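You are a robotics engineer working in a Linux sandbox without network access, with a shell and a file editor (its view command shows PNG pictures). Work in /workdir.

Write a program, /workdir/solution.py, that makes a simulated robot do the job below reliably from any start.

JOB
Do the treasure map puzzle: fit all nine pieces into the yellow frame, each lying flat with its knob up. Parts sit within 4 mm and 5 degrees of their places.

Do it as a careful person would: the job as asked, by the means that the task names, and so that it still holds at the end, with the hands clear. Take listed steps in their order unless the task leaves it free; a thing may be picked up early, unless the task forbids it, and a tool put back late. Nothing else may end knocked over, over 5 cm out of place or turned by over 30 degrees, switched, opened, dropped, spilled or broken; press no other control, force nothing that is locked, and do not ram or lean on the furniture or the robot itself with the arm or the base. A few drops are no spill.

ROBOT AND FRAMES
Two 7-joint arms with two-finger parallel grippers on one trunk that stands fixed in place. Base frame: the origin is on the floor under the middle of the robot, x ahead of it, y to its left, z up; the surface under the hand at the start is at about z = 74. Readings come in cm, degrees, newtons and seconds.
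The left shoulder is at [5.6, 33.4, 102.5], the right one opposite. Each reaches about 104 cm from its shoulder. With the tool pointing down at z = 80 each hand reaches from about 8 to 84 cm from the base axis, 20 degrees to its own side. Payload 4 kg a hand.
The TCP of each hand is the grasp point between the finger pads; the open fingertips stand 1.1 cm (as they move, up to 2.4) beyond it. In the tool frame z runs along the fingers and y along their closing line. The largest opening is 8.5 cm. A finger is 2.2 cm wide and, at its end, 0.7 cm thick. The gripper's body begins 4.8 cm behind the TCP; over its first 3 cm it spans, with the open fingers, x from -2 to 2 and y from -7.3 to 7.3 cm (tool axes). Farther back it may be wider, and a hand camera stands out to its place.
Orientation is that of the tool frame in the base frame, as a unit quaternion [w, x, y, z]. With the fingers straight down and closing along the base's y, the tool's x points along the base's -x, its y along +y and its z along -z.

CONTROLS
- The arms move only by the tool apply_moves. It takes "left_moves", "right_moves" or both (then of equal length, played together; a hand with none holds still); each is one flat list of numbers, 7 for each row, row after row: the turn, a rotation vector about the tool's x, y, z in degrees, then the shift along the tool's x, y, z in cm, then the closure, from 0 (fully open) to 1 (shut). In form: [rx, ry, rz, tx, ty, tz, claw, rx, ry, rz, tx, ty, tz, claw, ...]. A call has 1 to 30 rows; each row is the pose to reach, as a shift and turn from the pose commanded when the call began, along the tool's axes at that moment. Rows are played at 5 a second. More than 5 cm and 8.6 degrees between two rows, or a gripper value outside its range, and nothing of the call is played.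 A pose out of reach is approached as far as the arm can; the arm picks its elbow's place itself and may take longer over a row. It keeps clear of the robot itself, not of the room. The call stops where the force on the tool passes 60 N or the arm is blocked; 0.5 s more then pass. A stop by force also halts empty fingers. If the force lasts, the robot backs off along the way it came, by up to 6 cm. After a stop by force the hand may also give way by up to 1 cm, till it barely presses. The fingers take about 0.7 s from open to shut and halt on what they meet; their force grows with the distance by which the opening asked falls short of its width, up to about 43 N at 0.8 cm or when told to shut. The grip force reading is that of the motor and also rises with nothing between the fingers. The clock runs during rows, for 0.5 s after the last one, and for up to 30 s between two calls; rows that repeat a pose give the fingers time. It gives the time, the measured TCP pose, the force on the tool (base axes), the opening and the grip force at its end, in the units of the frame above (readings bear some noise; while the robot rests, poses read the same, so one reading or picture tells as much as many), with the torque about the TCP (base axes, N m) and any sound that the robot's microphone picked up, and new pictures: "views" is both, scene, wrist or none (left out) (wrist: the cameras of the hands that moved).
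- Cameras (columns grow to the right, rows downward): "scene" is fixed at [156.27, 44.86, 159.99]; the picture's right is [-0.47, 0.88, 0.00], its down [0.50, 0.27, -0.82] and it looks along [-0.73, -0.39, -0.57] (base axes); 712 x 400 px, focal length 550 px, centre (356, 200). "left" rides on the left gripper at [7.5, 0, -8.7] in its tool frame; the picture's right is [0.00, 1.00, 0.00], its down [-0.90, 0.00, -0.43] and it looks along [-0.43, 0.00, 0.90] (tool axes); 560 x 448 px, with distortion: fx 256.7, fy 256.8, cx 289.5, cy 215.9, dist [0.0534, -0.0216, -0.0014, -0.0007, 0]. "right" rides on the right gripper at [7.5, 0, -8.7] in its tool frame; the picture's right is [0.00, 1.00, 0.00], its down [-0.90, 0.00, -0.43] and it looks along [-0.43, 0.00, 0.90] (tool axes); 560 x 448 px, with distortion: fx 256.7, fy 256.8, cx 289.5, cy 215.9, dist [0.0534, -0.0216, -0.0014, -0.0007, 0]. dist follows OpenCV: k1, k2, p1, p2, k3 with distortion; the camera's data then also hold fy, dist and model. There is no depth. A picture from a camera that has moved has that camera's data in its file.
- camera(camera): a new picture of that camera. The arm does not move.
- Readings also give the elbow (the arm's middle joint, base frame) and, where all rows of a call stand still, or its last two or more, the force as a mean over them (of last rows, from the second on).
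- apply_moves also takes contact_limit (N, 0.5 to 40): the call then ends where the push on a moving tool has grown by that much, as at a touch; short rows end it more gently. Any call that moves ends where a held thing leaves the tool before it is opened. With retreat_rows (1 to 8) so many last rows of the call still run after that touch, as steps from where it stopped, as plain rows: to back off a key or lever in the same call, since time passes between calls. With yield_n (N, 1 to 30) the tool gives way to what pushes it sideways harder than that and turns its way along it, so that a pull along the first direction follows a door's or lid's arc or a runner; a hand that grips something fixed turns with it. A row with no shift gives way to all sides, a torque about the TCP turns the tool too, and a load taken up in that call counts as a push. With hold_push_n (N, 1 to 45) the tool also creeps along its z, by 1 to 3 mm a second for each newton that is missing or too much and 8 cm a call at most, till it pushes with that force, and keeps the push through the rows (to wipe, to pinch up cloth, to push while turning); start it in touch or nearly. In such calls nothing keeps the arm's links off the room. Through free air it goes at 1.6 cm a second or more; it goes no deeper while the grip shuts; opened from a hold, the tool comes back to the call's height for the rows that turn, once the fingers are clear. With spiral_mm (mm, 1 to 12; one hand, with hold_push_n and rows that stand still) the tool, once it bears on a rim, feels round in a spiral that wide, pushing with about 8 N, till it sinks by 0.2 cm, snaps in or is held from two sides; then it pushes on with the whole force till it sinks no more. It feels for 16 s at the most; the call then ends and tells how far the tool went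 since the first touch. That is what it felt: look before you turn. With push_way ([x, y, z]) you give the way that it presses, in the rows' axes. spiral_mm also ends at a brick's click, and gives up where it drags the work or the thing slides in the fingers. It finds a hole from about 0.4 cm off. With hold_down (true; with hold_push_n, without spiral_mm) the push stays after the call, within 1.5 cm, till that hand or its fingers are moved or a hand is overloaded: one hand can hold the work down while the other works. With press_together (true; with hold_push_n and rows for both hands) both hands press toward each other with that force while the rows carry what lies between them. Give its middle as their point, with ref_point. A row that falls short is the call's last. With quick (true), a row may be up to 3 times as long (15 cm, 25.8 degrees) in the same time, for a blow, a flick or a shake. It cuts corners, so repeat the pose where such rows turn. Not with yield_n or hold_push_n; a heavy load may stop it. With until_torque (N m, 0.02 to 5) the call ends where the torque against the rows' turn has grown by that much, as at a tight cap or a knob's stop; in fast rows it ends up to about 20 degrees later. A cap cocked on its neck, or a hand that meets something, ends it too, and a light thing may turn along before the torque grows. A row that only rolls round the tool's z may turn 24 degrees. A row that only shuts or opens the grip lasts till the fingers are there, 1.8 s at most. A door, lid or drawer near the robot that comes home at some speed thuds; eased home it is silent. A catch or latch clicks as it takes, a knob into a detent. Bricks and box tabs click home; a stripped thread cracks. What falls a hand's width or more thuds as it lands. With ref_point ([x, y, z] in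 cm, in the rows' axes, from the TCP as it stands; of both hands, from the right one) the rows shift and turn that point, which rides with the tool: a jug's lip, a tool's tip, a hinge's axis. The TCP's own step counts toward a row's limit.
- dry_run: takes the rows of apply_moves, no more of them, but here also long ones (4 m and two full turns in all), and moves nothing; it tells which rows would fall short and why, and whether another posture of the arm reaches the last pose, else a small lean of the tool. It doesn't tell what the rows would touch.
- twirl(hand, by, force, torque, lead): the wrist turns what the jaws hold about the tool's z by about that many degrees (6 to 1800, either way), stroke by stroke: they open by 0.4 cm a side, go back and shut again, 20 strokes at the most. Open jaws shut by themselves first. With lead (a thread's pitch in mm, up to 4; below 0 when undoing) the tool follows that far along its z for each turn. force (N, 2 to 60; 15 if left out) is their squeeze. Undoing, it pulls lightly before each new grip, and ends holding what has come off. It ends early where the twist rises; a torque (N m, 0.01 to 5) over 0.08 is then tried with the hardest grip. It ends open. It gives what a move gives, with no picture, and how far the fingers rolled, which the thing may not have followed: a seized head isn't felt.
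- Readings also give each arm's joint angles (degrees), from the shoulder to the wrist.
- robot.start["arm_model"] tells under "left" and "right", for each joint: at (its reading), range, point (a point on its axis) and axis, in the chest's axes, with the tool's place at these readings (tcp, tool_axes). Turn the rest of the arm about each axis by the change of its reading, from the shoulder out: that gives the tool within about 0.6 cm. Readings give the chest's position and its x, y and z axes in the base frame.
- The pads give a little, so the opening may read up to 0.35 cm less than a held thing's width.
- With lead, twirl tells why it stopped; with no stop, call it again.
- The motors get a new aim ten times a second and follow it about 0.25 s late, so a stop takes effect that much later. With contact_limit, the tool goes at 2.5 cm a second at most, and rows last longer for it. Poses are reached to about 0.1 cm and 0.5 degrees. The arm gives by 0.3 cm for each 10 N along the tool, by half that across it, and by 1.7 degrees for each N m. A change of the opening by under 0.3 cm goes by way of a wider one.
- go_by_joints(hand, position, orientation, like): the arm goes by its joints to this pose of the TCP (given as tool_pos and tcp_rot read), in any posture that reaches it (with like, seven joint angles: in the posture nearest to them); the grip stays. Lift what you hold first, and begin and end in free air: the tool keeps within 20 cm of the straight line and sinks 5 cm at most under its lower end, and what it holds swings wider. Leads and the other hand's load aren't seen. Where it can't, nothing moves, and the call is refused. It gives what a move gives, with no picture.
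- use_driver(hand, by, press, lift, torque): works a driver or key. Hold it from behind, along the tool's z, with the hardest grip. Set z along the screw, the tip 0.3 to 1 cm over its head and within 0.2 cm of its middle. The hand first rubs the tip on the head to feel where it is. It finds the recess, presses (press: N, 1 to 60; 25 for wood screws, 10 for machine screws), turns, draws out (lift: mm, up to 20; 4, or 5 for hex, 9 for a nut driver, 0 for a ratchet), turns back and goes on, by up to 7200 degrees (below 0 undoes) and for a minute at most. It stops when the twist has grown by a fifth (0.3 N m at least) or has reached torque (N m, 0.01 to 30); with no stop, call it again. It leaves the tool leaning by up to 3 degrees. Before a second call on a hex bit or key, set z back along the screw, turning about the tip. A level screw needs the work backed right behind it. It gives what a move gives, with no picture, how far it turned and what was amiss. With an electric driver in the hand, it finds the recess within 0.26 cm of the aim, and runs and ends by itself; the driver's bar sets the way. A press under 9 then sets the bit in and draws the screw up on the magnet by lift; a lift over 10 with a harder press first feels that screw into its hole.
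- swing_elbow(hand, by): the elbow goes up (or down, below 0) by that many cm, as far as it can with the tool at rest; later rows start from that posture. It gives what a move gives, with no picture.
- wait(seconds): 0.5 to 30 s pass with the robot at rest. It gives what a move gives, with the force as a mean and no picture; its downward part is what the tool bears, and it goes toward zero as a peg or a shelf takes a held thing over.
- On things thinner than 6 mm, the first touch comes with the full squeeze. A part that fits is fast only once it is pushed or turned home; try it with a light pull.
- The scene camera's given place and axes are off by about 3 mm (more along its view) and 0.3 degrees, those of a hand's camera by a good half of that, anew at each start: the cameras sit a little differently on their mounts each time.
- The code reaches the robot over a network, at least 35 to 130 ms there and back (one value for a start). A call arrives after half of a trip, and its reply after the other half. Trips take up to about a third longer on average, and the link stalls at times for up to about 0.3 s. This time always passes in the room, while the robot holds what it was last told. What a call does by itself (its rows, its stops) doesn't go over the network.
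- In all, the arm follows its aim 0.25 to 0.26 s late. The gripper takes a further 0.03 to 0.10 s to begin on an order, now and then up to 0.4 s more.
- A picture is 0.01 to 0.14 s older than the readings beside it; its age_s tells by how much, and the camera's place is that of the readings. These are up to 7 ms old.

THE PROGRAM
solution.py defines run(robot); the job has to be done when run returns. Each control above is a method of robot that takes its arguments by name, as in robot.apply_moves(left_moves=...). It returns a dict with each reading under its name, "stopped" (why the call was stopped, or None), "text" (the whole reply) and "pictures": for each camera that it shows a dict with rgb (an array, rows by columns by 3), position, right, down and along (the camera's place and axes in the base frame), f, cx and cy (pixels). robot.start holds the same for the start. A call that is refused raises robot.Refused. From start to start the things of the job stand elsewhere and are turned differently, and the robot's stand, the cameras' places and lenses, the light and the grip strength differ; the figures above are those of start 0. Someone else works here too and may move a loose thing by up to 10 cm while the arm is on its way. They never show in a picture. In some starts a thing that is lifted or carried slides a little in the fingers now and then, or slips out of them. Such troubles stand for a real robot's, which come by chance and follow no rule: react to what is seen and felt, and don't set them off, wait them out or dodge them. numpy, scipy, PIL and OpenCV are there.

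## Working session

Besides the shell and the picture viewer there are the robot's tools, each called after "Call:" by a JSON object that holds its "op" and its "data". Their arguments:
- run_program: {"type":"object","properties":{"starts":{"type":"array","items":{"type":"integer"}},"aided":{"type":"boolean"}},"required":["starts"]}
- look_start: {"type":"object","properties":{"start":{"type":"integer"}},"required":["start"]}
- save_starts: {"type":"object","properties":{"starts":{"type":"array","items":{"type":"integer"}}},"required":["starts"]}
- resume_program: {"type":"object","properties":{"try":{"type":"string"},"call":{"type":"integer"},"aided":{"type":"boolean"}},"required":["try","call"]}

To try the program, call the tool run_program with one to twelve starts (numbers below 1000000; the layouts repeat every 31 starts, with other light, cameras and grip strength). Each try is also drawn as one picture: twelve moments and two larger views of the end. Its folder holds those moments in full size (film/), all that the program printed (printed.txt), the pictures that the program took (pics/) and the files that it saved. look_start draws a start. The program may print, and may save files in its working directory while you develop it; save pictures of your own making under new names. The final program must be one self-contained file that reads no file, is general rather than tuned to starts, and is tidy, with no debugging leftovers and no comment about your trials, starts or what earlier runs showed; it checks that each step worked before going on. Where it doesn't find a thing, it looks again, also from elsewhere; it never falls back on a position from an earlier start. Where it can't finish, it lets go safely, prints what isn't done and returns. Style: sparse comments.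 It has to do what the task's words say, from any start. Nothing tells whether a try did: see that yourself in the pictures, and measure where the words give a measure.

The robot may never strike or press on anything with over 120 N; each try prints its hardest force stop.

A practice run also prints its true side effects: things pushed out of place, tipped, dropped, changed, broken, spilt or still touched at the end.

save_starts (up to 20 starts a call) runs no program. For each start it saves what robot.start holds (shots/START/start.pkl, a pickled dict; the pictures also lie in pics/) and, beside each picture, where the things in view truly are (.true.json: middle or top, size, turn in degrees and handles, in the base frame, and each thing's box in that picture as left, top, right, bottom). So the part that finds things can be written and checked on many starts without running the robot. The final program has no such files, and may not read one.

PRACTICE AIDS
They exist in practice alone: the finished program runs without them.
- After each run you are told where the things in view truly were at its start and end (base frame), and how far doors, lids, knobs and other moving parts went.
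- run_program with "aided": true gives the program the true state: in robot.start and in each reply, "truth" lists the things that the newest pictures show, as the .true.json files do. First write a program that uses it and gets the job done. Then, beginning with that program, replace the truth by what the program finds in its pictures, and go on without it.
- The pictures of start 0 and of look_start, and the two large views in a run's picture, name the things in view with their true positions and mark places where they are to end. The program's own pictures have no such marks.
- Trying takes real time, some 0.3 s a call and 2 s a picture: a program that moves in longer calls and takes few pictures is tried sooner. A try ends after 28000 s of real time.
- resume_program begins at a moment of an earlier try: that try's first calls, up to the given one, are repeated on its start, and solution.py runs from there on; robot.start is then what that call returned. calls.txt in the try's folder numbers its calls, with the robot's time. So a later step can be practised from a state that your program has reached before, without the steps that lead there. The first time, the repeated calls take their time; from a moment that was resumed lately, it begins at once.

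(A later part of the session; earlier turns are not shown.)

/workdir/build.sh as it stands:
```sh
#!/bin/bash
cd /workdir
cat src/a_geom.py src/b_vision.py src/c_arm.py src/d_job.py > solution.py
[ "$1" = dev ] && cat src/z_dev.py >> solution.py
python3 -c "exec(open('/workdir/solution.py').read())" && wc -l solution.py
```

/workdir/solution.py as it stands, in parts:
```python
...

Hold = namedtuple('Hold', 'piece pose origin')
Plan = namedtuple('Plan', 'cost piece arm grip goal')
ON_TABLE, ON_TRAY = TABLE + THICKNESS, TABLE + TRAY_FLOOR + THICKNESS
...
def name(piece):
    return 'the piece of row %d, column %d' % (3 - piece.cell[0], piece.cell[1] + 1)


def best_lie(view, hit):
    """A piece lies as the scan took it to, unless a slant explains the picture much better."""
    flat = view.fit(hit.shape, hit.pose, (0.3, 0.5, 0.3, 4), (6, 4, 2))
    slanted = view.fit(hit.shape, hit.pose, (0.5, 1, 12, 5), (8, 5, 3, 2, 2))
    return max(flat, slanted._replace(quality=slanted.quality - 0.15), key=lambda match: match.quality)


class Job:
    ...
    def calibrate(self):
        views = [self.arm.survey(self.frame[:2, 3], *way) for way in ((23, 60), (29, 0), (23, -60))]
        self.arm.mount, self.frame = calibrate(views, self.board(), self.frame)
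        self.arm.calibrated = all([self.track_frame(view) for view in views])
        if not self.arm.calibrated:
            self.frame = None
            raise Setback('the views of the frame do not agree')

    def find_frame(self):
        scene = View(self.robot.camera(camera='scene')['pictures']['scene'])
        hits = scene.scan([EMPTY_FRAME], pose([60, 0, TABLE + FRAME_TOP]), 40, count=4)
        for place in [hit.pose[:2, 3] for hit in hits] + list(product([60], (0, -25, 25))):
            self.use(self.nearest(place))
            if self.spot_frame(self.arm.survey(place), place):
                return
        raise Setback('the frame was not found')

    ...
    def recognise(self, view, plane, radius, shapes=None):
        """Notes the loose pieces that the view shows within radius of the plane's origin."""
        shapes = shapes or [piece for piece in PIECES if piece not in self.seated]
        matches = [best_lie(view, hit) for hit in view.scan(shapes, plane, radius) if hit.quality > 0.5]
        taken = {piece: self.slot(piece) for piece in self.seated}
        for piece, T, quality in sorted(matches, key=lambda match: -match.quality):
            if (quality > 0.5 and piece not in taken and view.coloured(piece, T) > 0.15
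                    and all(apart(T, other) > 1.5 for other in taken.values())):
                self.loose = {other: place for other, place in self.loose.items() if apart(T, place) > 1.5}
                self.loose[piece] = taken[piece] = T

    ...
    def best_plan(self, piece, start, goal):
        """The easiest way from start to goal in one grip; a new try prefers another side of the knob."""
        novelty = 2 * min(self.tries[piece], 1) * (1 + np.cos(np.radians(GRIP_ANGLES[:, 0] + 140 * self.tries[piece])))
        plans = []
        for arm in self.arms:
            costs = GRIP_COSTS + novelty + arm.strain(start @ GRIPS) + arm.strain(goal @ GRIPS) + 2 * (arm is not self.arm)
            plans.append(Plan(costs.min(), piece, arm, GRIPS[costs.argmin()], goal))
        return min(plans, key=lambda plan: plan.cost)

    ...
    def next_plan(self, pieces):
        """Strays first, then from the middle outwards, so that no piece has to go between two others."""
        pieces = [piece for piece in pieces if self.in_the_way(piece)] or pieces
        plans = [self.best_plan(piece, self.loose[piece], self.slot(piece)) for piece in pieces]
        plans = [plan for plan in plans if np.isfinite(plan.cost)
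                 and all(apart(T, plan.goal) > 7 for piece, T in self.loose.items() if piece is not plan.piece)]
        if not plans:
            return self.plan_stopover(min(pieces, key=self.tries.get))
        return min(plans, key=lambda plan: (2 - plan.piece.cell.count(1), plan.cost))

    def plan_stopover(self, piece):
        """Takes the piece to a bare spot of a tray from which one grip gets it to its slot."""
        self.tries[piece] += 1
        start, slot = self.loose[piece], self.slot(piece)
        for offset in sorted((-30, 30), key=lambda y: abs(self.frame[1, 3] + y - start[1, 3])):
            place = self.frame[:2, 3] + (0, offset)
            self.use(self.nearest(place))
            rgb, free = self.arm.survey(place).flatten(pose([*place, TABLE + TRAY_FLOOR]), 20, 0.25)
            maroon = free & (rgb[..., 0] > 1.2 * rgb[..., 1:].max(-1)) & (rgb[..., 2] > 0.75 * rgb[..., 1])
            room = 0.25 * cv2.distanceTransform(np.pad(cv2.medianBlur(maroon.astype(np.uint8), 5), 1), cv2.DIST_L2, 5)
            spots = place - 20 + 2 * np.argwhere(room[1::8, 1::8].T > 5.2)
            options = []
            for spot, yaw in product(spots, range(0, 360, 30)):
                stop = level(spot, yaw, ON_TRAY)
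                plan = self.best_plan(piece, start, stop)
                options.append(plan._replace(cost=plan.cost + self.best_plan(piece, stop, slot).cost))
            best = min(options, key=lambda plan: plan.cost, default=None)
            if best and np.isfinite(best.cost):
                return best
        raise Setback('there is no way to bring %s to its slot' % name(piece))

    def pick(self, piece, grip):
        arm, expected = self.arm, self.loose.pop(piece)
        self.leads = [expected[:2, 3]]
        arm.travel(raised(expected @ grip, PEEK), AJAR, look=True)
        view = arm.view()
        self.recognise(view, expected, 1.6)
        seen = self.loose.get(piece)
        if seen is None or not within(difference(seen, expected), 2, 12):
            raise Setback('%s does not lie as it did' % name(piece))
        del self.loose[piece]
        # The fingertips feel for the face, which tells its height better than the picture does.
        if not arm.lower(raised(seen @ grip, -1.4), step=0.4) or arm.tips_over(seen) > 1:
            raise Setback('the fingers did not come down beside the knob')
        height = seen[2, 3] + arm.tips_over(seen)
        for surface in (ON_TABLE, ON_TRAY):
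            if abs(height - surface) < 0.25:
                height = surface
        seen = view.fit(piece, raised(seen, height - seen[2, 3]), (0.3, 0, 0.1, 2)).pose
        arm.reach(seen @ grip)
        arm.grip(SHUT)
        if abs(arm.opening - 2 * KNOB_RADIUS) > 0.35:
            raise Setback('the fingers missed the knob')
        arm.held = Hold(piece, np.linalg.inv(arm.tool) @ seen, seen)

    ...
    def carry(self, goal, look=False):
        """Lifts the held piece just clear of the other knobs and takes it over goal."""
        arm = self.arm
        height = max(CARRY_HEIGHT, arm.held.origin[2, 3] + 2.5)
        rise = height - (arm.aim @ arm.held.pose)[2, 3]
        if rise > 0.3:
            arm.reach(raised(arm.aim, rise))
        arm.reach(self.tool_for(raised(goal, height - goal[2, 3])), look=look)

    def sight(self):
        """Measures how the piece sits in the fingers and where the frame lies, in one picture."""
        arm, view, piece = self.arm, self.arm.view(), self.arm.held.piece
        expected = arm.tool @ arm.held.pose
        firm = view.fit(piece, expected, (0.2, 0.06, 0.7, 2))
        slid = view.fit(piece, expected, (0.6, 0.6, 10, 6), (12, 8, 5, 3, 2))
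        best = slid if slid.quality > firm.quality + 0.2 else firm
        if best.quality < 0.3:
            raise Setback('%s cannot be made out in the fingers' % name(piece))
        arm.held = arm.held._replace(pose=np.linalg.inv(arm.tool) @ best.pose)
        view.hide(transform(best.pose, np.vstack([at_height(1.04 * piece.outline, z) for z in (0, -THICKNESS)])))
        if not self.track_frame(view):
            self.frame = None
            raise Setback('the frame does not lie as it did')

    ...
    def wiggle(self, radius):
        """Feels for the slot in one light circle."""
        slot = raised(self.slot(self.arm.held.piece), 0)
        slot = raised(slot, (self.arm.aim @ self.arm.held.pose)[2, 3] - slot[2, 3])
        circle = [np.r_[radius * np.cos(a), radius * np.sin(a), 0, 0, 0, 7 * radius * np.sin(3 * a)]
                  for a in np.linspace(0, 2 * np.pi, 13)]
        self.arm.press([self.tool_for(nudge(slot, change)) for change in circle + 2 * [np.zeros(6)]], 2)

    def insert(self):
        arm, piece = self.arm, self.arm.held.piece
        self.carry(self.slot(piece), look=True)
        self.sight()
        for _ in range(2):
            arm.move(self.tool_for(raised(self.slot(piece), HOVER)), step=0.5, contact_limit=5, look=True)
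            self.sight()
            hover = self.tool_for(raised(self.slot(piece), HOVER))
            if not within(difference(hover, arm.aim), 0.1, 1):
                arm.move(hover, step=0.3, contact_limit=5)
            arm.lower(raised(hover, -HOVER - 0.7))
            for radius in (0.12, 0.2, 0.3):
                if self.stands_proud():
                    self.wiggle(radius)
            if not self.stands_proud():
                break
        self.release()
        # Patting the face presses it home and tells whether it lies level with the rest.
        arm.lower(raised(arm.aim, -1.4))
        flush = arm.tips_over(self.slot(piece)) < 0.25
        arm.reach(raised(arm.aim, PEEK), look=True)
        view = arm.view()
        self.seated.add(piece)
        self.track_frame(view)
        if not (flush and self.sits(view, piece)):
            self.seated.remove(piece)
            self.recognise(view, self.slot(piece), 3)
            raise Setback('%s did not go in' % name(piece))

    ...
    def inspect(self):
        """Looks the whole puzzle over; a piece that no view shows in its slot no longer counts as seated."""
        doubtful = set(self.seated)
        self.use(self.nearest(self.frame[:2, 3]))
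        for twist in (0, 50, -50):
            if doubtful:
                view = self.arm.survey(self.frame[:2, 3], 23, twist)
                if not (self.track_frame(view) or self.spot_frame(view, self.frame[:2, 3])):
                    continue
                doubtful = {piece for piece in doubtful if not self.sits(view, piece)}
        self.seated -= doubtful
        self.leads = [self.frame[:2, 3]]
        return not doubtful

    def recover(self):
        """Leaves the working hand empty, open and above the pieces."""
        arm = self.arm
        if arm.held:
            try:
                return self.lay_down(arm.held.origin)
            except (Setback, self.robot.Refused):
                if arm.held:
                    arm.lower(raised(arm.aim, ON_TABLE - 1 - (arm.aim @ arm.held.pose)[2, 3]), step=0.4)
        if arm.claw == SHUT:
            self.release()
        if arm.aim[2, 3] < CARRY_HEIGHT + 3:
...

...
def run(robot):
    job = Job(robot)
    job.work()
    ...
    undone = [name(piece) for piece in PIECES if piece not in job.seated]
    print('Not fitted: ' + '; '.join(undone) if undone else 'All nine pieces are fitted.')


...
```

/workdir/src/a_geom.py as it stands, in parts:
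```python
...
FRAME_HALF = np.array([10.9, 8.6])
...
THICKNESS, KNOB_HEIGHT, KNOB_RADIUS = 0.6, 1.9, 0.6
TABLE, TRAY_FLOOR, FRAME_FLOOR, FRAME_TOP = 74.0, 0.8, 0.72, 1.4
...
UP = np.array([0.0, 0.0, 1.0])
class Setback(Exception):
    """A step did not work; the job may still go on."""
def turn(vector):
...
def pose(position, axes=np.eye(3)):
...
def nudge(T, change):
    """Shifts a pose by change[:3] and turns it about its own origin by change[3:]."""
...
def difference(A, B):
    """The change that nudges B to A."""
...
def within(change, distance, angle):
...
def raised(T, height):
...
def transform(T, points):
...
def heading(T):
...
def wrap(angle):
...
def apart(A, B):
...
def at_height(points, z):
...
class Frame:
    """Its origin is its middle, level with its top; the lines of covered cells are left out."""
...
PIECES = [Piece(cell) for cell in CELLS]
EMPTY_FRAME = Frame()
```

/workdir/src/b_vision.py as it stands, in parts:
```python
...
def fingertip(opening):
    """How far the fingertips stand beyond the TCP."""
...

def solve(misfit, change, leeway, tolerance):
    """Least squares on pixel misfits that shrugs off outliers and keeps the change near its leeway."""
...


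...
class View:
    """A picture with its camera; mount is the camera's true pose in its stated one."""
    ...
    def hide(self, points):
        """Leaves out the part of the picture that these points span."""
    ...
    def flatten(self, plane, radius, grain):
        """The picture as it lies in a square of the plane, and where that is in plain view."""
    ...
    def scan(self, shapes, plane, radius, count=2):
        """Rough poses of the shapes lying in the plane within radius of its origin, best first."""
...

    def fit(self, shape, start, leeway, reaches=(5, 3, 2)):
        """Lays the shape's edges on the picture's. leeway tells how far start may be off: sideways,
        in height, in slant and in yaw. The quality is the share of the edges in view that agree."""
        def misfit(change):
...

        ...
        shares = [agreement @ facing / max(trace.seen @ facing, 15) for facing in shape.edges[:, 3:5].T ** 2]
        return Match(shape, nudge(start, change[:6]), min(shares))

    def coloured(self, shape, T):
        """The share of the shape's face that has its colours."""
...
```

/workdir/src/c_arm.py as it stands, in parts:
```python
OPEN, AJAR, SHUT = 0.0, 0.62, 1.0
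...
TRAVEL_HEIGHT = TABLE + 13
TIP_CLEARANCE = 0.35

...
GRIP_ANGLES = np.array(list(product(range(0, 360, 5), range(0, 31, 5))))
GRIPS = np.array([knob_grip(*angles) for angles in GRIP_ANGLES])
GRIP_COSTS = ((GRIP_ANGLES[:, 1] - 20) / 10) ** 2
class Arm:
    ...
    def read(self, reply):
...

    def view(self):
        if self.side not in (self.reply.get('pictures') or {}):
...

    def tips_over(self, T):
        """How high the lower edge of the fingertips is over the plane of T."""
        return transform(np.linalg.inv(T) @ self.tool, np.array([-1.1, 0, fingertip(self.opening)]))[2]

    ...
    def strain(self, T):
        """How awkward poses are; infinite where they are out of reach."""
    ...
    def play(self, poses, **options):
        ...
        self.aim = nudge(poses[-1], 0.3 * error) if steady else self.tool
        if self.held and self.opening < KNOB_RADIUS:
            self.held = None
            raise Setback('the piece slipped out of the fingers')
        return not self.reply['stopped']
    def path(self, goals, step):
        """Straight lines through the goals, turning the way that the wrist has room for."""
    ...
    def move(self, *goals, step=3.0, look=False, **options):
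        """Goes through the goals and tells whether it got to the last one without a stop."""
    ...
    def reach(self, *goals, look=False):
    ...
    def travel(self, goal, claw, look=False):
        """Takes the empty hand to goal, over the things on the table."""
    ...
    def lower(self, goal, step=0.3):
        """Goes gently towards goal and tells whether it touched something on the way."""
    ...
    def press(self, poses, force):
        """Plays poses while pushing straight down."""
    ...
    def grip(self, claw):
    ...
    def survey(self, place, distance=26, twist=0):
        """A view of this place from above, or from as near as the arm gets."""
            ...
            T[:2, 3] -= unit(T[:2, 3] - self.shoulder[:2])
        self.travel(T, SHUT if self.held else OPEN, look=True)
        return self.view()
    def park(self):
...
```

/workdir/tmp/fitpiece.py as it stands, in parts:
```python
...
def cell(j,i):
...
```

```bash
cd /workdir && cat src/z_dev.py; cat tmp/rp.py; cat tmp/u3.py; cat tmp/u4.py; ls runs tmp
```

```text
# ---- development logging (not part of the final program) ----
import pickle as _pk, time as _time, traceback as _tb
np.set_printoptions(precision=2, suppress=True, linewidth=200)
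_SIZES=[(7.1,4.8),(6.4,5.6),(7.4,4.5),(6.3,6.6),(7.9,4.7),(6.5,6.7),(7.3,4.9),(5.9,6.0),(7.5,5.0)]
_S={'n':0,'truth':{},'t':0,'rec':[],'frame':None}
def _k(p): return PIECES.index(p) if p in PIECES else 'F'
def _p(T): return '(%.2f %.2f %.2f y%.1f s%.1f)'%(*T[:3,3],heading(T),slant(T))
def _log(*a): print('[%d %.0fs]'%(_S['n'],_S['t']),*a)
def _tr(piece):
    t=_S['truth'].get(_k(piece)); return 'TRUE'+_p(t[0])+' tilt %s'%t[1] if t else ''
class _Robot:
    def __init__(s,r): s._r=r; s.start=r.start; s.Refused=r.Refused
    def __getattr__(s,m):
        def call(**kw):
            rep=getattr(s._r,m)(**kw); _S['n']+=1; _S['t']=rep.get('time',_S['t'])
            for t in rep.get('truth') or []:
                if t['name']=='puzzle piece' and tuple(t['size'][:2]) in _SIZES:
                    k=_SIZES.index(tuple(t['size'][:2])); o=PIECES[k].outline; R=turn(t['yaw']*UP)
                    _S['truth'][k]=(pose(np.array(t['centre'])-R@np.r_[(o.max(0)+o.min(0))/2,0]-[0,0,.63],R),t['tilt'])
                if t['name']=='puzzle frame': _S['truth']['F']=(pose([*t['centre'][:2],75.4],turn(t['yaw']*UP)),t['tilt'])
            st=rep.get('stopped')
            if st and 'as much as was asked' not in st: _log('STOP',st)
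            extra=[l for l in rep.get('text','').split('\n') if 'sound' in l or 'hear' in l or 'thud' in l]
            if extra: _log('SOUND',extra)
            return rep
        return call
def _wrap(cls,m,before=None,after=None):
    f=getattr(cls,m)
    def g(self,*a,**k):
        if before: before(self,*a,**k)
        r=f(self,*a,**k)
        if after: after(self,r,*a,**k)
        return r
    setattr(cls,m,g)
_FITS=[]
_wrap(View,'fit',after=lambda v,r,*a,**k:_FITS.append(r))
def _clear(*a,**k): _FITS.clear()
def _view(arm,v):
    _S['view']=v
    _S['rec'].append(dict(n=_S['n'],side=arm.side,mount=arm.mount,opening=arm.opening,tool=arm.tool,truth=dict(_S['truth']),
        held=arm.held and (_k(arm.held.piece),arm.held.pose),frame=_S['job'].frame,seated=[_k(p) for p in _S['job'].seated],loose={_k(p):T for p,T in _S['job'].loose.items()},
        pic={**arm.reply['pictures'][arm.side],'rgb':cv2.imencode('.png',arm.reply['pictures'][arm.side]['rgb'])[1]},by=_tb.extract_stack()[-3].name,fits=[]))
_wrap(Arm,'view',after=_view)
def _note(v,r,*a,**k):
    if v is _S.get('view') and r.quality>.4: _S['rec'][-1]['fits'].append((_k(r.shape),r.pose,r.quality))
_wrap(View,'fit',after=_note)
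_wrap(Job,'spot_frame',_clear,lambda j,r,*a:_log('spot_frame',r,[round(float(m.quality),2) for m in _FITS],_p(j.frame) if r else '',_tr(None)))
_wrap(Job,'track_frame',after=lambda j,r,*a:_log('   frame',r,'q %.2f %.2f'%(_FITS[-2].quality,_FITS[-1].quality),_p(j.frame),_tr(None)))
_wrap(Job,'calibrate',after=lambda j,r:_log('mount',j.arm.side,difference(j.arm.mount,np.eye(4))))
def _rec0(j,*a,**k): _clear(); _S['loose']=dict(j.loose)
def _rec1(j,r,view,plane,radius,*a):
    top=sorted(_FITS[::2],key=lambda m:-m.quality)[:7 if radius>10 else 2]
    _log('recognise r',radius,plane[:3,3],' '.join('%s:%.2f'%(_k(m.shape),m.quality) for m in top))
    for p,T in j.loose.items():
        if _S['loose'].get(p) is not T: _log('     ',_k(p),_p(T),_tr(p))
_wrap(Job,'recognise',_rec0,_rec1)
_wrap(Job,'transfer',lambda j,plan:_log('== PIECE',_k(plan.piece),plan.arm.side,'cost %.1f'%plan.cost,'tilt %.0f'%slant(plan.grip),'twist %.0f %.0f'%(plan.arm.twist(j.loose[plan.piece]@plan.grip),plan.arm.twist(plan.goal@plan.grip)),'stretch %.0f %.0f'%(plan.arm.stretch(j.loose[plan.piece]@plan.grip),plan.arm.stretch(plan.goal@plan.grip)),'goal',_p(plan.goal)))
def _low(a,r,*x,**k):
    j=_S['job']; s='   lower touched %s tips %.2f F %s'%(r,a.tips_over(np.eye(4)),a.reply[a.side+'_contact_force'])
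    if a.held and j.frame is not None: s+=' err %s'%difference(a.tool@a.held.pose,j.slot(a.held.piece))
    _log(s)
_wrap(Arm,'lower',after=_low)
_wrap(Job,'wiggle',after=lambda j,r,rad:_log('   WIGGLE',rad,difference(j.arm.tool@j.arm.held.pose,j.slot(j.arm.held.piece))))
_wrap(Job,'pick',after=lambda j,r,p,g:_log('   picked w %.2f'%j.arm.opening,_p(j.arm.held.origin),'grip err',difference(j.arm.tool,j.arm.held.origin@g),'j',j.arm.reply[j.arm.side+'_joint angles']))
def _s0(j): _clear(); _S['h']=j.arm.held.pose
def _s1(j,r):
    a=j.arm; _log('   sight q %.2f %.2f'%(_FITS[0].quality,_FITS[1].quality),'moved',difference(a.tool@a.held.pose,a.tool@_S['h']),'free',difference(_FITS[1].pose,a.tool@_S['h'])[2:5],'to slot',difference(a.tool@a.held.pose,j.slot(a.held.piece)),_p(a.tool@a.held.pose),_tr(a.held.piece))
_wrap(Job,'sight',_s0,_s1)
_wrap(Job,'sits',after=lambda j,r,v,p:_log('   sits',_k(p),r,'q %.2f'%_FITS[-1].quality,difference(_FITS[-1].pose,j.slot(p))[[0,1,2,5]],_p(_FITS[-1].pose),_tr(p)))
_wrap(Job,'work',lambda j:_S.update(job=j))
def _mv(a,r,*g,**k):
    if not r and 'contact_limit' not in k: _log('   move fell short',difference(a.tool,g[-1]),'stretch %.1f twist %.0f'%(a.stretch(g[-1]),a.twist(g[-1])),a.reply[a.side+'_joint angles'])
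_wrap(Arm,'move',after=_mv)
_run=run
def run(robot):
    t0=_time.time()
    try: _run(_Robot(robot))
    except Exception: print(_tb.format_exc())
    _log('real %.0f cpu %.0f'%(_time.time()-t0,_time.process_time()))
    _pk.dump(_S['rec'],open('rec.pkl','wb'))
import sys,pickle,glob,time
exec(''.join(open('/workdir/src/%s.py'%n).read() for n in ('a_geom','b_vision','c_arm','d_job')))
np.set_printoptions(precision=2,suppress=True,linewidth=200)
def P(T): return '(%.2f %.2f %.2f y%.1f s%.1f)'%(*T[:3,3],heading(T),slant(T))
def recs(run): return pickle.load(open(f'/workdir/runs/{run}/rec.pkl','rb'))
def mk(r):
    pic=dict(r['pic']); pic['rgb']=cv2.imdecode(pic['rgb'],cv2.IMREAD_COLOR)
    return View(pic,r['mount'],r['opening'])
def get(run,n):
    r=[r for r in recs(run) if r['n']==n][0]; return mk(r),r
def wr(p,im): cv2.imwrite(p,im[...,::-1] if im.ndim==3 else im)
def overlay(v,items,scale=1,mask=False):
    im=v.rgb.copy()
    if mask: im[v.free==0]=im[v.free==0]*.6+(70,0,70)
    im=cv2.resize(im,None,fx=scale,fy=scale,interpolation=cv2.INTER_CUBIC).clip(0,255).astype(np.uint8)
    for sh,T in items:
        for p in v.project(transform(T,sh.edges[:,:3])):
            x,y=np.round((p+.5)*scale-.5).astype(int)
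            if 0<=y<im.shape[0] and 0<=x<im.shape[1]: im[y,x]=(255,0,0)
    return im
def zoom(v,sh,T,S=4,half=(90,70),reach=3):
    c=np.round(v.project(T[:3,3])).astype(int); x0,y0=c-half
    im=cv2.getRectSubPix(v.rgb.astype(np.uint8),(2*half[0]+1,2*half[1]+1),(float(c[0]),float(c[1]))).astype(float)
    im=cv2.resize(im*min(2,220/np.percentile(im,98)),None,fx=S,fy=S,interpolation=cv2.INTER_CUBIC).clip(0,255).astype(np.uint8)
    t=v.trace(sh,T,reach)
    f=lambda p:tuple(np.round((p-(x0,y0)+.5)*S-.5).astype(int))
    for p in v.project(transform(T,sh.edges[t.seen,:3])): cv2.circle(im,f(p),1,(255,0,0),-1)
    for p in t.pixels: cv2.circle(im,f(p),1,(255,255,0),-1)
    return im
from rp import *
runs=sys.argv[1:]
Q={}
for run in runs:
    for r in recs(run):
        v=mk(r)
        if r['frame'] is None: continue
        seated=r['seated']; sh=Frame([CELLS[k] for k in seated])
        if r['held']:
            k=r['held'][0]; fs=[f for f in r['fits'] if f[0]==k]
            if fs:
                T=max(fs,key=lambda f:f[2])[1]; T0=pose(T[:3,3],turn(heading(T)*UP))
                if r['truth'].get(k) and r['truth'][k][1]<=1:
                    a=v.fit(PIECES[k],T0,(.6,.6,.7,6)); b=v.fit(PIECES[k],T0,(.6,.6,10,6))
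                    Q.setdefault('held',[]).append(a.quality); Q.setdefault('held gain',[]).append(b.quality-a.quality); Q.setdefault('held slant',[]).append(slant(b.pose))
                v.hide(transform(T, np.vstack([at_height(1.04 * PIECES[k].outline, z) for z in (0, -THICKNESS)])))
        if r['by'] in ('sight','insert'):
            m=v.fit(sh,r['frame'],(.4,.03,.1,1)); Q.setdefault('frame',[]).append(m.quality)
            for name_,d in (('shift1',[1,0,0,0,0,0]),('shift2',[0,2,0,0,0,0]),('shift5',[4,3,0,0,0,8])):
                w=max((v.fit(sh,nudge(m.pose,np.array(d,float)),(.4,.03,.1,1),re) for re in ((5,3,2),(12,8,5,3,2))),key=lambda m:m.quality)
                if apart(w.pose,m.pose)>.25: Q.setdefault('frame wrong '+name_,[]).append(w.quality)
for k,q in Q.items(): print(k,len(q),np.percentile(q,[0,5,25,50,75,95,100]))
from rp import *
ims=[]
for run in sys.argv[1:]:
    for r in recs(run):
        if r['by'] not in ('sight','insert'): continue
        v=mk(r); sh=Frame([CELLS[k] for k in r['seated']])
        if r['held']:
            k=r['held'][0]; fs=[f for f in r['fits'] if f[0]==k]
            if fs:
                T=max(fs,key=lambda f:f[2])[1]
                v.hide(transform(T, np.vstack([at_height(1.04 * PIECES[k].outline, z) for z in (0, -THICKNESS)])))
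        m=v.fit(sh,r['frame'],(.4,.03,.1,1))
        if m.quality<.62:
            m2=v.fit(sh,m.pose,(.4,.3,1,1)); print(run,r['n'],r['side'],round(m.quality,2),round(m2.quality,2),difference(m2.pose,m.pose),r['pic']['age_s'])
            F=m.pose; im=overlay(v,[],scale=2); t=v.trace(sh,F,2); e=v.misfit(t,F)
            for p in v.project(transform(F,sh.edges[t.seen,:3])): cv2.circle(im,tuple((2*p+.5).round().astype(int)),1,(0,0,0),-1)
            for p,x in zip(t.pixels,e): cv2.circle(im,tuple((2*p+.5).round().astype(int)),2,(0,255,0) if abs(x)<.8 else (255,0,0) if x>0 else (0,0,255),-1)
            ims.append(im[:700])
ims=(ims+[ims[0]*0]*4)[:4]
wr('/workdir/tmp/a.jpg',np.vstack([np.hstack(ims[:2]),np.hstack(ims[2:])]))
runs:
003_start5
004_start0
005_start14
006_start14
007_start14
008_start0
008_start14
008_start26

tmp:
a.jpg
a.png
b.png
b_vision_v1.py
base.py
c.png
cells.py
cut.pkl
fitcut.py
fitpiece.py
fp2.py
ld.py
m14.pkl
rp.py
sc0.jpg
sc1.jpg
t1.py
t2.py
t3.py
t4.py
t5.py
t6.py
t7.py
t8.py
u1.py
u2.py
u3.py
u4.py
vis.py
```

View /workdir/start0/pics/000_scene.png

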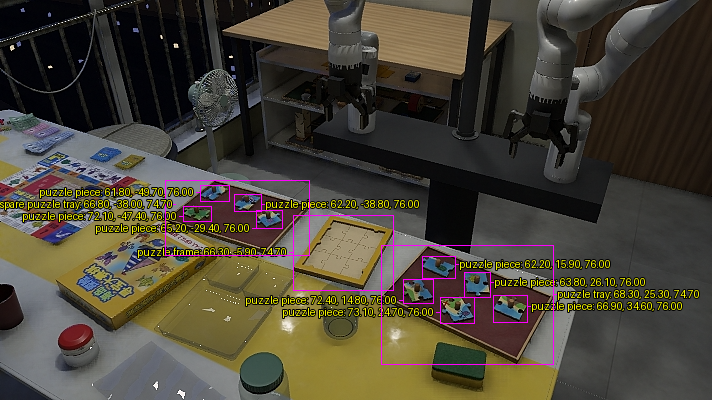

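```bash
cd /workdir && ls runs/008_start26 runs/008_start26/* | head -50; head -c 5000 runs/008_start26/printed.txt
```

```text
runs/008_start26/calls.txt
runs/008_start26/film.png
runs/008_start26/printed.txt
runs/008_start26/rec.pkl
runs/008_start26/solution.py

runs/008_start26:
calls.txt
film
film.png
pics
printed.txt
rec.pkl
solution.py

runs/008_start26/film:
00_0s.png
01_15s.png
02_45s.png
03_74s.png
04_104s.png
05_122s.png
06_155s.png
07_184s.png
08_236s.png
09_278s.png
10_353s.png
11_408s.png

runs/008_start26/pics:
000_left.json
000_left.png
000_right.json
000_right.png
000_scene.json
000_scene.png
001_scene.json
001_scene.png
005_right.json
005_right.png
006_right.json
006_right.png
008_right.json
008_right.png
009_right.json
009_right.png
011_right.json
011_right.png
016_left.json
016_left.png
[4 12s] spot_frame True [0.87, 0.54, 0.09, 0.07] (71.14 -11.74 75.40 y-95.5 s0.0) TRUE(71.20 -11.50 75.40 y-95.0 s0.0) tilt 0
[7 21s]    frame True q 0.86 0.86 (71.14 -11.49 75.40 y-95.5 s0.0) TRUE(71.20 -11.50 75.40 y-95.0 s0.0) tilt 0
[7 21s]    frame True q 0.88 0.87 (71.14 -11.51 75.40 y-95.5 s0.0) TRUE(71.20 -11.50 75.40 y-95.0 s0.0) tilt 0
[7 21s]    frame True q 0.85 0.85 (71.14 -11.50 75.40 y-95.5 s0.0) TRUE(71.20 -11.50 75.40 y-95.0 s0.0) tilt 0
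[7 21s] mount right [-0.2  -0.05  0.03  0.09 -0.07 -0.03]
[8 25s] recognise r 20 [ 71.14 -41.74  75.4 ] 3:0.94 6:0.94 0:0.89 4:0.84 4:0.46 2:0.45 8:0.44
[8 25s]       3 (65.47 -29.81 75.42 y-10.2 s0.0) TRUE(65.52 -29.96 75.37 y-10.0 s0.0) tilt 0
[8 25s]       6 (64.64 -39.87 75.42 y-90.2 s0.0) TRUE(64.62 -39.96 75.37 y-90.0 s0.0) tilt 0
[8 25s]       0 (73.87 -52.14 75.41 y-86.0 s0.0) TRUE(73.84 -52.07 75.37 y-86.0 s0.0) tilt 0
[8 25s]       4 (76.42 -43.94 75.48 y178.4 s0.0) TRUE(76.38 -43.98 75.37 y178.0 s0.0) tilt 0
[13 45s]    frame True q 0.82 0.82 (71.16 -11.68 75.40 y-95.4 s0.0) TRUE(71.20 -11.50 75.40 y-95.0 s0.0) tilt 0
[13 45s]    frame True q 0.90 0.90 (71.15 -11.68 75.40 y-95.4 s0.0) TRUE(71.20 -11.50 75.40 y-95.0 s0.0) tilt 0
[13 45s]    frame True q 0.84 0.84 (71.16 -11.68 75.40 y-95.4 s0.0) TRUE(71.20 -11.50 75.40 y-95.0 s0.0) tilt 0
[13 45s] mount left [ 0.11 -0.02 -0.15  0.11  0.06  0.02]
[14 49s] recognise r 20 [71.14 18.26 75.4 ] 2:0.92 8:0.92 5:0.90 1:0.87 7:0.86 7:0.60 6:0.48
[14 49s]       8 (66.70 17.87 75.37 y-145.2 s0.0) TRUE(66.68 17.98 75.37 y-145.0 s0.0) tilt 0
[14 49s]       5 (76.59 18.71 75.46 y54.7 s0.0) TRUE(76.46 18.80 75.37 y55.0 s0.0) tilt 0
[14 49s]       1 (77.38 8.93 75.46 y-120.3 s0.0) TRUE(77.32 9.16 75.37 y-120.0 s0.0) tilt 0
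[14 49s]       7 (72.67 30.31 75.53 y-3.6 s0.0) TRUE(72.65 30.36 75.37 y-3.0 s0.0) tilt 0
[16 61s] recognise r 20 [ 71.14 -11.74  75.4 ] 2:0.91 3:0.90 8:0.62 4:0.36 6:0.36 3:0.36 0:0.35
[16 61s]       2 (67.54 8.64 75.49 y94.6 s0.0) TRUE(67.57 8.32 75.37 y95.0 s0.0) tilt 0
[16 61s]       3 (65.40 -30.10 75.41 y-9.9 s0.0) TRUE(65.52 -29.96 75.37 y-10.0 s0.0) tilt 0
[16 61s] == PIECE 4 right cost 0.1 tilt 20 twist -23 36 stretch 62 60 goal (70.98 -11.60 75.32 y-95.4 s0.0)
[17 68s] recognise r 1.6 [ 76.42 -43.94  75.48] 4:0.84 6:0.33
[17 68s]       4 (76.32 -43.91 75.62 y178.7 s0.0) TRUE(76.38 -43.98 75.37 y178.0 s0.0) tilt 0
[18 73s]    lower touched True tips 75.54 F [-0.9, 0.1, 0.9]
[20 75s]    picked w 1.21 (76.30 -43.89 75.40 y178.6 s0.0) grip err [ 0.01 -0.05 -0.03  0.01  0.02 -0.02] j [-0.2, 56.8, 9.7, 68.6, 1.4, 37.0, -28.2]
Setback: the piece of row 2, column 2 cannot be made out in the fingers
[24 87s]    lower touched True tips 75.63 F [0.0, 0.1, 0.6] err [  5.32 -32.3   -0.01  -0.05  -0.   -85.75]
[26 90s] == PIECE 4 right cost 0.9 tilt 20 twist 2 62 stretch 60 64 goal (70.98 -11.60 75.32 y-95.4 s0.0)
[27 92s] recognise r 1.6 [ 76.3  -43.89  75.4 ] 4:0.81 0:0.32
[27 92s]       4 (76.18 -43.87 75.56 y167.0 s0.0) TRUE(76.26 -43.88 75.37 y167.0 s0.0) tilt 0
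[28 96s]    lower touched True tips 75.52 F [0.2, 0.7, 1.0]
[30 98s]    picked w 1.19 (76.15 -43.87 75.40 y166.8 s0.0) grip err [ 0.   -0.04  0.01 -0.17 -0.27 -0.32] j [-5.0, 55.5, 4.3, 71.5, 1.0, 33.2, -12.4]
[32 104s]    frame True q 0.82 0.82 (71.17 -11.52 75.40 y-95.5 s0.0) TRUE(71.20 -11.50 75.40 y-95.0 s0.0) tilt 0
[32 104s]    sight q 0.66 0.69 moved [ 0.05 -0.    0.    0.   -0.01 -0.13] free [ 0.15 -0.94 -0.76] to slot [ 0.11 -0.3   3.68  0.11  0.29 -0.26] (71.11 -11.74 79.00 y-95.7 s0.3) TRUE(71.08 -11.73 79.07 y-96.0 s0.0) tilt 0
[33 106s]    frame True q 0.78 0.78 (71.17 -11.53 75.40 y-95.5 s0.0) TRUE(71.20 -11.50 75.40 y-95.0 s0.0) tilt 0
[33 106s]    sight q 0.67 0.78 moved [ 0.   -0.02  0.   -0.01  0.   -0.08] free [ 0.04 -2.16  0.03] to slot [ 0.02  0.09  1.05 -0.13 -0.13  0.26] (71.02 -11.36 76.37 y-95.2 s0.2) TRUE(70.98 -11.33 76.37 y-95.0 s0.0) tilt 1
[34 108s]    lower touched True tips 75.64 F [-0.5, 0.5, 0.1] err [ 0.04  0.03 -0.04 -0.13 -0.13  0.26]
[36 111s]    lower touched True tips 75.41 F [-0.8, -0.4, 0.4]
[37 112s]    frame True q 0.83 0.83 (71.15 -11.55 75.40 y-95.5 s0.0) TRUE(71.20 -11.50 75.40 y-95.0 s0.0) tilt 0
[37 112s]    sits 4 True q 0.69 [-0.02  0.05  0.    0.48] (70.96 -11.41 75.32 y-95.0 s0.0) TRUE(70.98 -11.33 75.27 y-95.0 s0.0) tilt 0
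[37 112s] == PIECE 3 right cost 0.3 tilt 20 twist 67 -39 stretch 57 64 goal (71.79 -5.26 75.32 y-95.5 s0.0)
[38 115s] recognise r 1.6 [ 65.4  -30.1   75.41] 3:0.78 3:0.35
[38 115s]       3 (65.48 -30.00 75.48 y-10.2 s0.0) TRUE(65.52 -29.96 75.37 y-10.0 s0.0) tilt 0
[39 119s]    lower touched True tips 75.52 F [-0.3, -0.8, -0.3]
[41 122s]    picked w 1.14 (65.48 -30.01 75.40 y-10.2 s0.0) grip err [ 0.05  0.05 -0.01  0.13  0.04 -0.31] j [-25.5, 56.9, -33.8, 80.2, 12.1, 43.4, 67.7]
[43 127s]    frame True q 0.68 0.68 (71.10 -11.54 75.40 y-95.5 s0.0) TRUE(71.20 -11.50 75.40 y-95.0 s0.0) tilt 0
[43 127s]    sight q 0.72 0.68 moved [-0.09 -0.01  0.   -0.    0.   -0.12] 
```

```bash
cd /workdir && cp -r src tmp/src_v1 && python3 - <<'EOF'
import re
def sub(path, old, new):
    s=open(path).read(); assert s.count(old)==1,(path,old,s.count(old)); open(path,'w').write(s.replace(old,new))
V='src/b_vision.py'; A='src/c_arm.py'
sub(V,'''def solve(misfit''','''def best_of(matches):
    return max(matches, key=lambda match: match.quality)


def solve(misfit''')
sub(V,'''    def fit(self, shape, start, leeway, reaches=(5, 3, 2)):
        """Lays the shape's edges on the picture's. leeway tells how far start may be off: sideways,
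        in height, in slant and in yaw. The quality is the share of the edges in view that agree."""''',
'''    def fit(self, shape, start, leeway, reaches=(5, 3, 2), doubt=0):
        """Lays the shape's edges on the picture's. leeway tells how far start may be off: sideways, in
        height, in slant and in yaw. The quality is the share of the edges in view that agree, less doubt."""''')
sub(V,"nudge(start, change[:6]), min(shares))","nudge(start, change[:6]), min(shares) - doubt)")
sub(A,"TIP_CLEARANCE = 0.35","TIP_CLEARANCE, TOUCH_GAP = 0.35, 0.11")
sub(A,'''        return transform(np.linalg.inv(T) @ self.tool, np.array([-1.1, 0, fingertip(self.opening)]))[2]''',
'''        edge = np.array([-1.1, 0, fingertip(self.opening) + TOUCH_GAP])
        return transform(np.linalg.inv(T) @ self.tool, edge)[2]''')
sub(A,'''        if self.held and self.opening < KNOB_RADIUS:
            self.held = None
''','''        if self.held and self.opening < KNOB_RADIUS:
''')
sub(A,"self.travel(T, SHUT if self.held else OPEN, look=True)","self.travel(T, OPEN, look=True)")
sub(A,'''    def view(self):''','''    def holding(self):
        return self.held is not None and self.opening >= KNOB_RADIUS

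    def view(self):''')
sub(A,"        if self.held and self.opening < KNOB_RADIUS:\n","        if self.held and not self.holding():\n")
EOF
cat > src/d_job.py <<'EOF'


Hold = namedtuple('Hold', 'piece pose origin')
Plan = namedtuple('Plan', 'cost piece arm grip goal')
ON_TABLE, ON_TRAY = TABLE + THICKNESS, TABLE + TRAY_FLOOR + THICKNESS
CARRY_HEIGHT = ON_TRAY + 4.0
PEEK, HOVER = 4.5, 1.05
MOST_TRIES, MOST_SETBACKS = 8, 30
SEARCH_PATTERN = [(0, -30), (0, 30), (0, 0), (-3, 48), (-3, -48), (12, -20), (12, 20), (-12, -20), (-12, 20)]
LEANS = [turn(20 * turn(angle * UP)[0]) for angle in range(0, 360, 60)]


def level(position, yaw, height):
    return pose([*position[:2], height], turn(yaw * UP))


def name(piece):
    return 'the piece of row %d, column %d' % (3 - piece.cell[0], piece.cell[1] + 1)


def best_lie(view, hit):
    """A piece lies as the scan took it to, unless a slant explains the picture much better."""
    return best_of([view.fit(hit.shape, hit.pose, (0.3, 0.5, 0.3, 4), (6, 4, 2)),
                    view.fit(hit.shape, hit.pose, (0.5, 1, 12, 5), (8, 5, 3, 2, 2), doubt=0.15)])


def best_hold(view, piece, expected):
    """A piece sits in the fingers as it was taken, unless a slide explains the picture much better."""
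    starts = [expected @ pose(0, turn(yaw * UP)) for yaw in range(-32, 33, 8)]
    slid = [view.fit(piece, start, (0.6, 0.6, lean, 5), (12, 8, 5, 3, 2), doubt)
            for start in starts for lean, doubt in ((0.7, 0.1), (10, 0.25))]
    return best_of([view.fit(piece, expected, (0.2, 0.06, 0.7, 2))] + slid)


class Job:
    def __init__(self, robot):
        self.robot = robot
        self.arms = [Arm(robot, 'right'), Arm(robot, 'left')]
        self.arm = self.arms[0]
        self.frame = None
        self.loose, self.seated = {}, set()
        self.tries = Counter()
        self.lead = None

    def slot(self, piece):
        return self.frame @ piece.home

    def board(self):
        return Frame([piece.cell for piece in self.seated])

    def over_frame(self, T):
        return (abs(transform(np.linalg.inv(self.frame), T[:3, 3])[:2]) < FRAME_HALF + 2).all()

    def missing(self):
        return [piece for piece in PIECES if piece not in self.seated and piece not in self.loose]

    def due(self):
        return [piece for piece in self.loose if self.tries[piece] < MOST_TRIES]

    def nearest(self, place):
        return self.arms[int(place[1] > 0)]

    def use(self, arm):
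        for other in self.arms:
            if other is not arm:
                other.park()
        self.arm = arm
        if self.frame is not None and not arm.calibrated:
            self.calibrate()

    def calibrate(self):
        views = [self.arm.survey(self.frame[:2, 3], *way) for way in ((23, 60), (29, 0), (23, -60))]
        mount, frame = calibrate(views, self.board(), self.frame)
        self.frame = None
        if min(view.fit(self.board(), frame, (0.1, 0.1, 0.2, 0.3)).quality for view in views) < 0.5:
            raise Setback('the views of the frame do not agree')
        self.frame, self.arm.mount, self.arm.calibrated = frame, mount, True

    def find_frame(self):
        scene = View(self.robot.camera(camera='scene')['pictures']['scene'])
        hits = scene.scan([EMPTY_FRAME], pose([60, 0, TABLE + FRAME_TOP]), 40, count=4)
        for place in [hit.pose[:2, 3] for hit in hits] + list(product([60], (0, -25, 25))):
            self.use(self.nearest(place))
            view = self.arm.survey(place)
            if self.note_frame(self.frame_matches(view, pose([*place, TABLE + FRAME_TOP]), 180)):
                return
        raise Setback('the frame was not found')

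    def frame_matches(self, view, plane, most_turn):
        hits = view.scan([EMPTY_FRAME], plane, 14, count=6)
        return [view.fit(self.board(), hit.pose, (0.5, 0.3, 0.5, 3), (12, 8, 5, 3, 2))
                for hit in hits if abs(wrap(heading(hit.pose) - heading(plane))) <= most_turn]

    def note_frame(self, matches):
        best = best_of(matches)
        if best.quality > 0.5:
            self.frame = level(best.pose[:2, 3], heading(best.pose), TABLE + FRAME_TOP)
        return best.quality > 0.5

    def track_frame(self, view):
        """Brings the frame's pose up to date and tells whether the view shows it."""
        matches = [view.fit(self.board(), self.frame, (0.4, 0.2, 0.5, 1), reaches)
                   for reaches in ((5, 3, 2), (12, 8, 5, 3, 2))]
        if best_of(matches).quality < 0.75:
            matches += self.frame_matches(view, self.frame, 60)
        return self.note_frame(matches)

    def recognise(self, view, plane, radius, shapes=None):
        """Notes the loose pieces that the view shows within radius of the plane's origin."""
        shapes = shapes or [piece for piece in PIECES if piece not in self.seated]
        matches = [best_lie(view, hit) for hit in view.scan(shapes, plane, radius) if hit.quality > 0.5]
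        taken = {piece: self.loose[piece] for piece in self.loose if piece not in shapes}
        taken.update({piece: self.slot(piece) for piece in self.seated})
        for piece, T, quality in sorted(matches, key=lambda match: -match.quality):
            # The frame's floor bears the same outlines, so there only the colours tell a piece.
            plain = quality > 0.7 and not self.over_frame(T) or quality > 0.5 and view.coloured(piece, T) > 0.15
            if plain and piece not in taken and all(apart(T, other) > 1.5 for other in taken.values()):
                self.loose = {other: place for other, place in self.loose.items() if apart(T, place) > 1.5}
                self.loose[piece] = taken[piece] = T

    def search(self):
        """Looks for the pieces whose place is not known, first round the place where one was lost."""
        stations = [(place, twist) for twist in (0, 50) for place in self.frame[:2, 3] + SEARCH_PATTERN]
        if self.lead is not None:
            stations = [(self.lead, twist) for twist in (-20, 50, -80)] + stations
        for place, twist in stations:
            if not self.missing():
                break
            self.use(self.nearest(place))
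            view = self.arm.survey(place, twist=twist)
            self.recognise(view, pose([*place, ON_TRAY]), 20)
            for lean in LEANS:
                if twist and self.missing():
                    self.recognise(view, pose([*place, ON_TRAY + 1.2], lean), 12, self.missing())
        self.lead = None

    def best_plan(self, piece, start, goal):
        """The easiest way from start to goal in one grip; a new try prefers another side of the knob."""
        tries, plans = self.tries[piece], []
        novelty = 2 * min(tries, 1) * (1 + np.cos(np.radians(GRIP_ANGLES[:, 0] + 140 * tries)))
        for arm in self.arms:
            costs = GRIP_COSTS + novelty + arm.strain(start @ GRIPS) + arm.strain(goal @ GRIPS)
            plans.append(Plan(costs.min() + 2 * (arm is not self.arm), piece, arm, GRIPS[costs.argmin()], goal))
        return min(plans, key=lambda plan: plan.cost)

    def next_plan(self):
        """Strays first, then from the middle outwards, so that no piece has to go between two others."""
        pieces = [piece for piece in self.due() if self.tries[piece] or self.over_frame(self.loose[piece])]
        plans = [self.best_plan(piece, self.loose[piece], self.slot(piece)) for piece in pieces or self.due()]
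        plans = [plan for plan in plans if np.isfinite(plan.cost)
                 and all(apart(T, plan.goal) > 7 for piece, T in self.loose.items() if piece is not plan.piece)]
        if not plans:
            return self.plan_stopover(min(pieces or self.due(), key=lambda piece: self.tries[piece]))
        return min(plans, key=lambda plan: (-plan.piece.cell.count(1), plan.cost))

    def bare_spots(self, place):
        """Spots on a tray near this place that have room for a piece."""
        self.use(self.nearest(place))
        rgb, free = self.arm.survey(place).flatten(pose([*place, TABLE + TRAY_FLOOR]), 20, 0.25)
        maroon = free & (rgb[..., 0] > 1.2 * rgb[..., 1:].max(-1)) & (rgb[..., 2] > 0.75 * rgb[..., 1])
        bare = np.pad(cv2.medianBlur(maroon.astype(np.uint8), 5), 1)
        room = 0.25 * cv2.distanceTransform(bare, cv2.DIST_L2, 5)
        return place - 20 + 2 * np.argwhere(room[1::8, 1::8].T > 5.2)

    def plan_stopover(self, piece):
        """Takes the piece to a bare spot from which one grip gets it to its slot."""
        self.tries[piece] += 1
        start, slot = self.loose[piece], self.slot(piece)
        for offset in sorted((-30, 30), key=lambda y: abs(self.frame[1, 3] + y - start[1, 3])):
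            plans = []
            for spot, yaw in product(self.bare_spots(self.frame[:2, 3] + (0, offset)), range(0, 360, 30)):
                stop = level(spot, yaw, ON_TRAY)
                plan = self.best_plan(piece, start, stop)
                plans.append(plan._replace(cost=plan.cost + self.best_plan(piece, stop, slot).cost))
            best = min(plans, key=lambda plan: plan.cost, default=None)
            if best and np.isfinite(best.cost):
                return best
        raise Setback('there is no way to bring %s to its slot' % name(piece))

    def pick(self, piece, grip):
        arm, expected = self.arm, self.loose.pop(piece)
        self.lead = expected[:2, 3]
        arm.travel(raised(expected @ grip, PEEK), AJAR, look=True)
        view = arm.view()
        self.recognise(view, expected, 1.6)
        seen = self.loose.get(piece)
        if seen is None or not within(difference(seen, expected), 2, 12):
            raise Setback('%s does not lie as it did' % name(piece))
        del self.loose[piece]
        # The fingertips feel for the face, which tells its height better than the picture does.
        if not arm.lower(raised(seen @ grip, -1.6), step=0.4) or arm.tips_over(seen) > 1:
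            raise Setback('the fingers did not come down beside the knob')
        height = seen[2, 3] + arm.tips_over(seen)
        for surface in (ON_TABLE, ON_TRAY):
            if abs(height - surface) < 0.15:
                height = surface
        seen = view.fit(piece, raised(seen, height - seen[2, 3]), (0.3, 0, 0.1, 2)).pose
        arm.reach(seen @ grip)
        arm.grip(SHUT)
        if abs(arm.opening - 2 * KNOB_RADIUS) > 0.35:
            raise Setback('the fingers missed the knob')
        arm.held = Hold(piece, np.linalg.inv(arm.tool) @ seen, seen)

    def tool_for(self, T):
        return T @ np.linalg.inv(self.arm.held.pose)

    def carried(self):
        return self.arm.tool @ self.arm.held.pose

    def carry(self, goal, look=False):
        """Lifts the held piece just clear of the other knobs and takes it over goal."""
        arm = self.arm
        height = max(CARRY_HEIGHT, arm.held.origin[2, 3] + 2.5)
        rise = height - self.carried()[2, 3]
        if rise > 0.3:
            arm.reach(raised(arm.aim, rise))
        arm.reach(self.tool_for(raised(goal, height - goal[2, 3])), look=look)

    def sight(self):
        """Measures how the piece sits in the fingers and where the frame lies, in one picture."""
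        arm, view, piece = self.arm, self.arm.view(), self.arm.held.piece
        match = best_hold(view, piece, self.carried())
        if match.quality < 0.3:
            raise Setback('%s cannot be made out in the fingers' % name(piece))
        arm.held = arm.held._replace(pose=np.linalg.inv(arm.tool) @ match.pose)
        view.hide(transform(match.pose, np.vstack([at_height(1.04 * piece.outline, z) for z in (0, -THICKNESS)])))
        if not self.track_frame(view):
            self.frame = None
            raise Setback('the frame does not lie as it did')

    def line_up(self, piece):
        """Brings the held piece to just over its slot."""
        for _ in range(3):
            self.carry(self.slot(piece), look=True)
            self.sight()
            if apart(self.carried(), self.slot(piece)) < 1:
                self.arm.move(self.tool_for(raised(self.slot(piece), HOVER)), step=0.5, contact_limit=5, look=True)
                self.sight()
                hover = self.tool_for(raised(self.slot(piece), HOVER))
                error = difference(hover, self.arm.aim)
                if within(error, 0.1, 1) or within(error, 1, 25) and self.arm.move(hover, step=0.3, contact_limit=5):
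                    return hover
        raise Setback('%s cannot be lined up with its slot' % name(piece))

    def stands_proud(self, piece):
        return self.carried()[2, 3] > self.slot(piece)[2, 3] + 0.25

    def wiggle(self, piece, radius):
        """Feels for the slot in one light circle."""
        middle = raised(self.slot(piece), self.carried()[2, 3] - self.slot(piece)[2, 3])
        circle = [radius * np.r_[np.cos(a), np.sin(a), 0, 0, 0, 7 * np.sin(3 * a)] for a in np.linspace(0, 2 * np.pi, 13)]
        self.arm.press([self.tool_for(nudge(middle, change)) for change in circle + 2 * [np.zeros(6)]], 2)

    def insert(self, piece):
        arm = self.arm
        for _ in range(2):
            arm.lower(raised(self.line_up(piece), -HOVER - 0.7))
            for radius in (0.12, 0.2, 0.3):
                if self.stands_proud(piece):
                    self.wiggle(piece, radius)
            if not self.stands_proud(piece):
                break
        self.release()
        # Patting the face presses it home and tells whether it lies level with the rest.
        arm.lower(raised(arm.aim, -1.8))
        flush = arm.tips_over(self.slot(piece)) < 0.2
        arm.reach(raised(arm.aim, PEEK), look=True)
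        view = arm.view()
        self.seated.add(piece)
        if not (self.track_frame(view) and flush and self.sits(view, piece)):
            self.seated.remove(piece)
            self.frame = None
            raise Setback('%s did not go in' % name(piece))

    def sits(self, view, piece):
        match = view.fit(piece, self.slot(piece), (0.3, 0.1, 0.3, 3))
        return match.quality > 0.45 and within(difference(match.pose, self.slot(piece)), 0.35, 4)

    def release(self):
        self.lead = self.arm.tool[:2, 3]
        self.arm.held = None
        self.arm.grip(AJAR)

    def lay_down(self, goal):
        piece = self.arm.held.piece
        self.carry(goal)
        self.arm.lower(self.tool_for(raised(goal, -0.8)), step=0.4)
        self.release()
        self.loose[piece] = goal
        self.arm.reach(raised(self.arm.aim, PEEK))

    def transfer(self, plan):
        self.use(plan.arm)
        self.tries[plan.piece] += 1
        self.pick(plan.piece, plan.grip)
        if apart(plan.goal, self.slot(plan.piece)) < 2:
            self.insert(plan.piece)
        else:
            self.lay_down(plan.goal)
        self.lead = None

    def inspect(self):
        """Looks the whole puzzle over; a piece that no view shows in its slot no longer counts as seated."""
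        doubtful, shown = set(self.seated), False
        self.use(self.nearest(self.frame[:2, 3]))
        for twist in (0, 50, -50):
            if doubtful:
                view = self.arm.survey(self.frame[:2, 3], 23, twist)
                if self.track_frame(view):
                    doubtful, shown = {piece for piece in doubtful if not self.sits(view, piece)}, True
        if doubtful and not shown:
            self.frame = None
            raise Setback('the frame does not lie as it did')
        if doubtful:
            self.seated -= doubtful
            self.lead = self.frame[:2, 3]
            raise Setback('; '.join(map(name, doubtful)) + ': not in place')

    def put_back(self):
        if self.arm.holding():
            self.lay_down(self.arm.held.origin)

    def empty_hand(self):
        """Leaves the working hand empty, open and above the pieces."""
        arm = self.arm
        self.attempt(self.put_back)
        if arm.holding():
            arm.lower(raised(arm.aim, ON_TABLE - 1 - self.carried()[2, 3]), step=0.4)
            self.release()
        elif arm.held:
            # A piece that slipped lies some way back along the path.
            back = (arm.held.origin - arm.tool)[:2, 3]
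            self.release()
            self.lead = self.lead + back * 7 / max(7, np.linalg.norm(back))
        elif arm.claw == SHUT:
            self.release()
        if arm.aim[2, 3] < CARRY_HEIGHT + 3:
            arm.move(raised(arm.aim, PEEK))

    def work(self):
        """Goes on from wherever the job stands, for as long as there is something to do."""
        self.empty_hand()
        if self.frame is None:
            self.find_frame()
        self.search()
        while self.due():
            while self.due():
                self.transfer(self.next_plan())
            self.search()
        self.inspect()

    def attempt(self, action):
        try:
            action()
        except (Setback, self.robot.Refused) as setback:
            print('Setback:', setback)
            return False
        return True


def run(robot):
    job = Job(robot)
    checked = any(job.attempt(job.work) for _ in range(MOST_SETBACKS))
    for action in [job.empty_hand] + [arm.park for arm in job.arms]:
        job.attempt(action)
    undone = [name(piece) for piece in PIECES if piece not in job.seated]
    if undone:
        print('Not fitted:', '; '.join(undone))
    else:
        print('All nine pieces are fitted.' if checked else 'All nine pieces were put in, but the last check failed.')
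EOF
./build.sh
```

```text
884 solution.py
```

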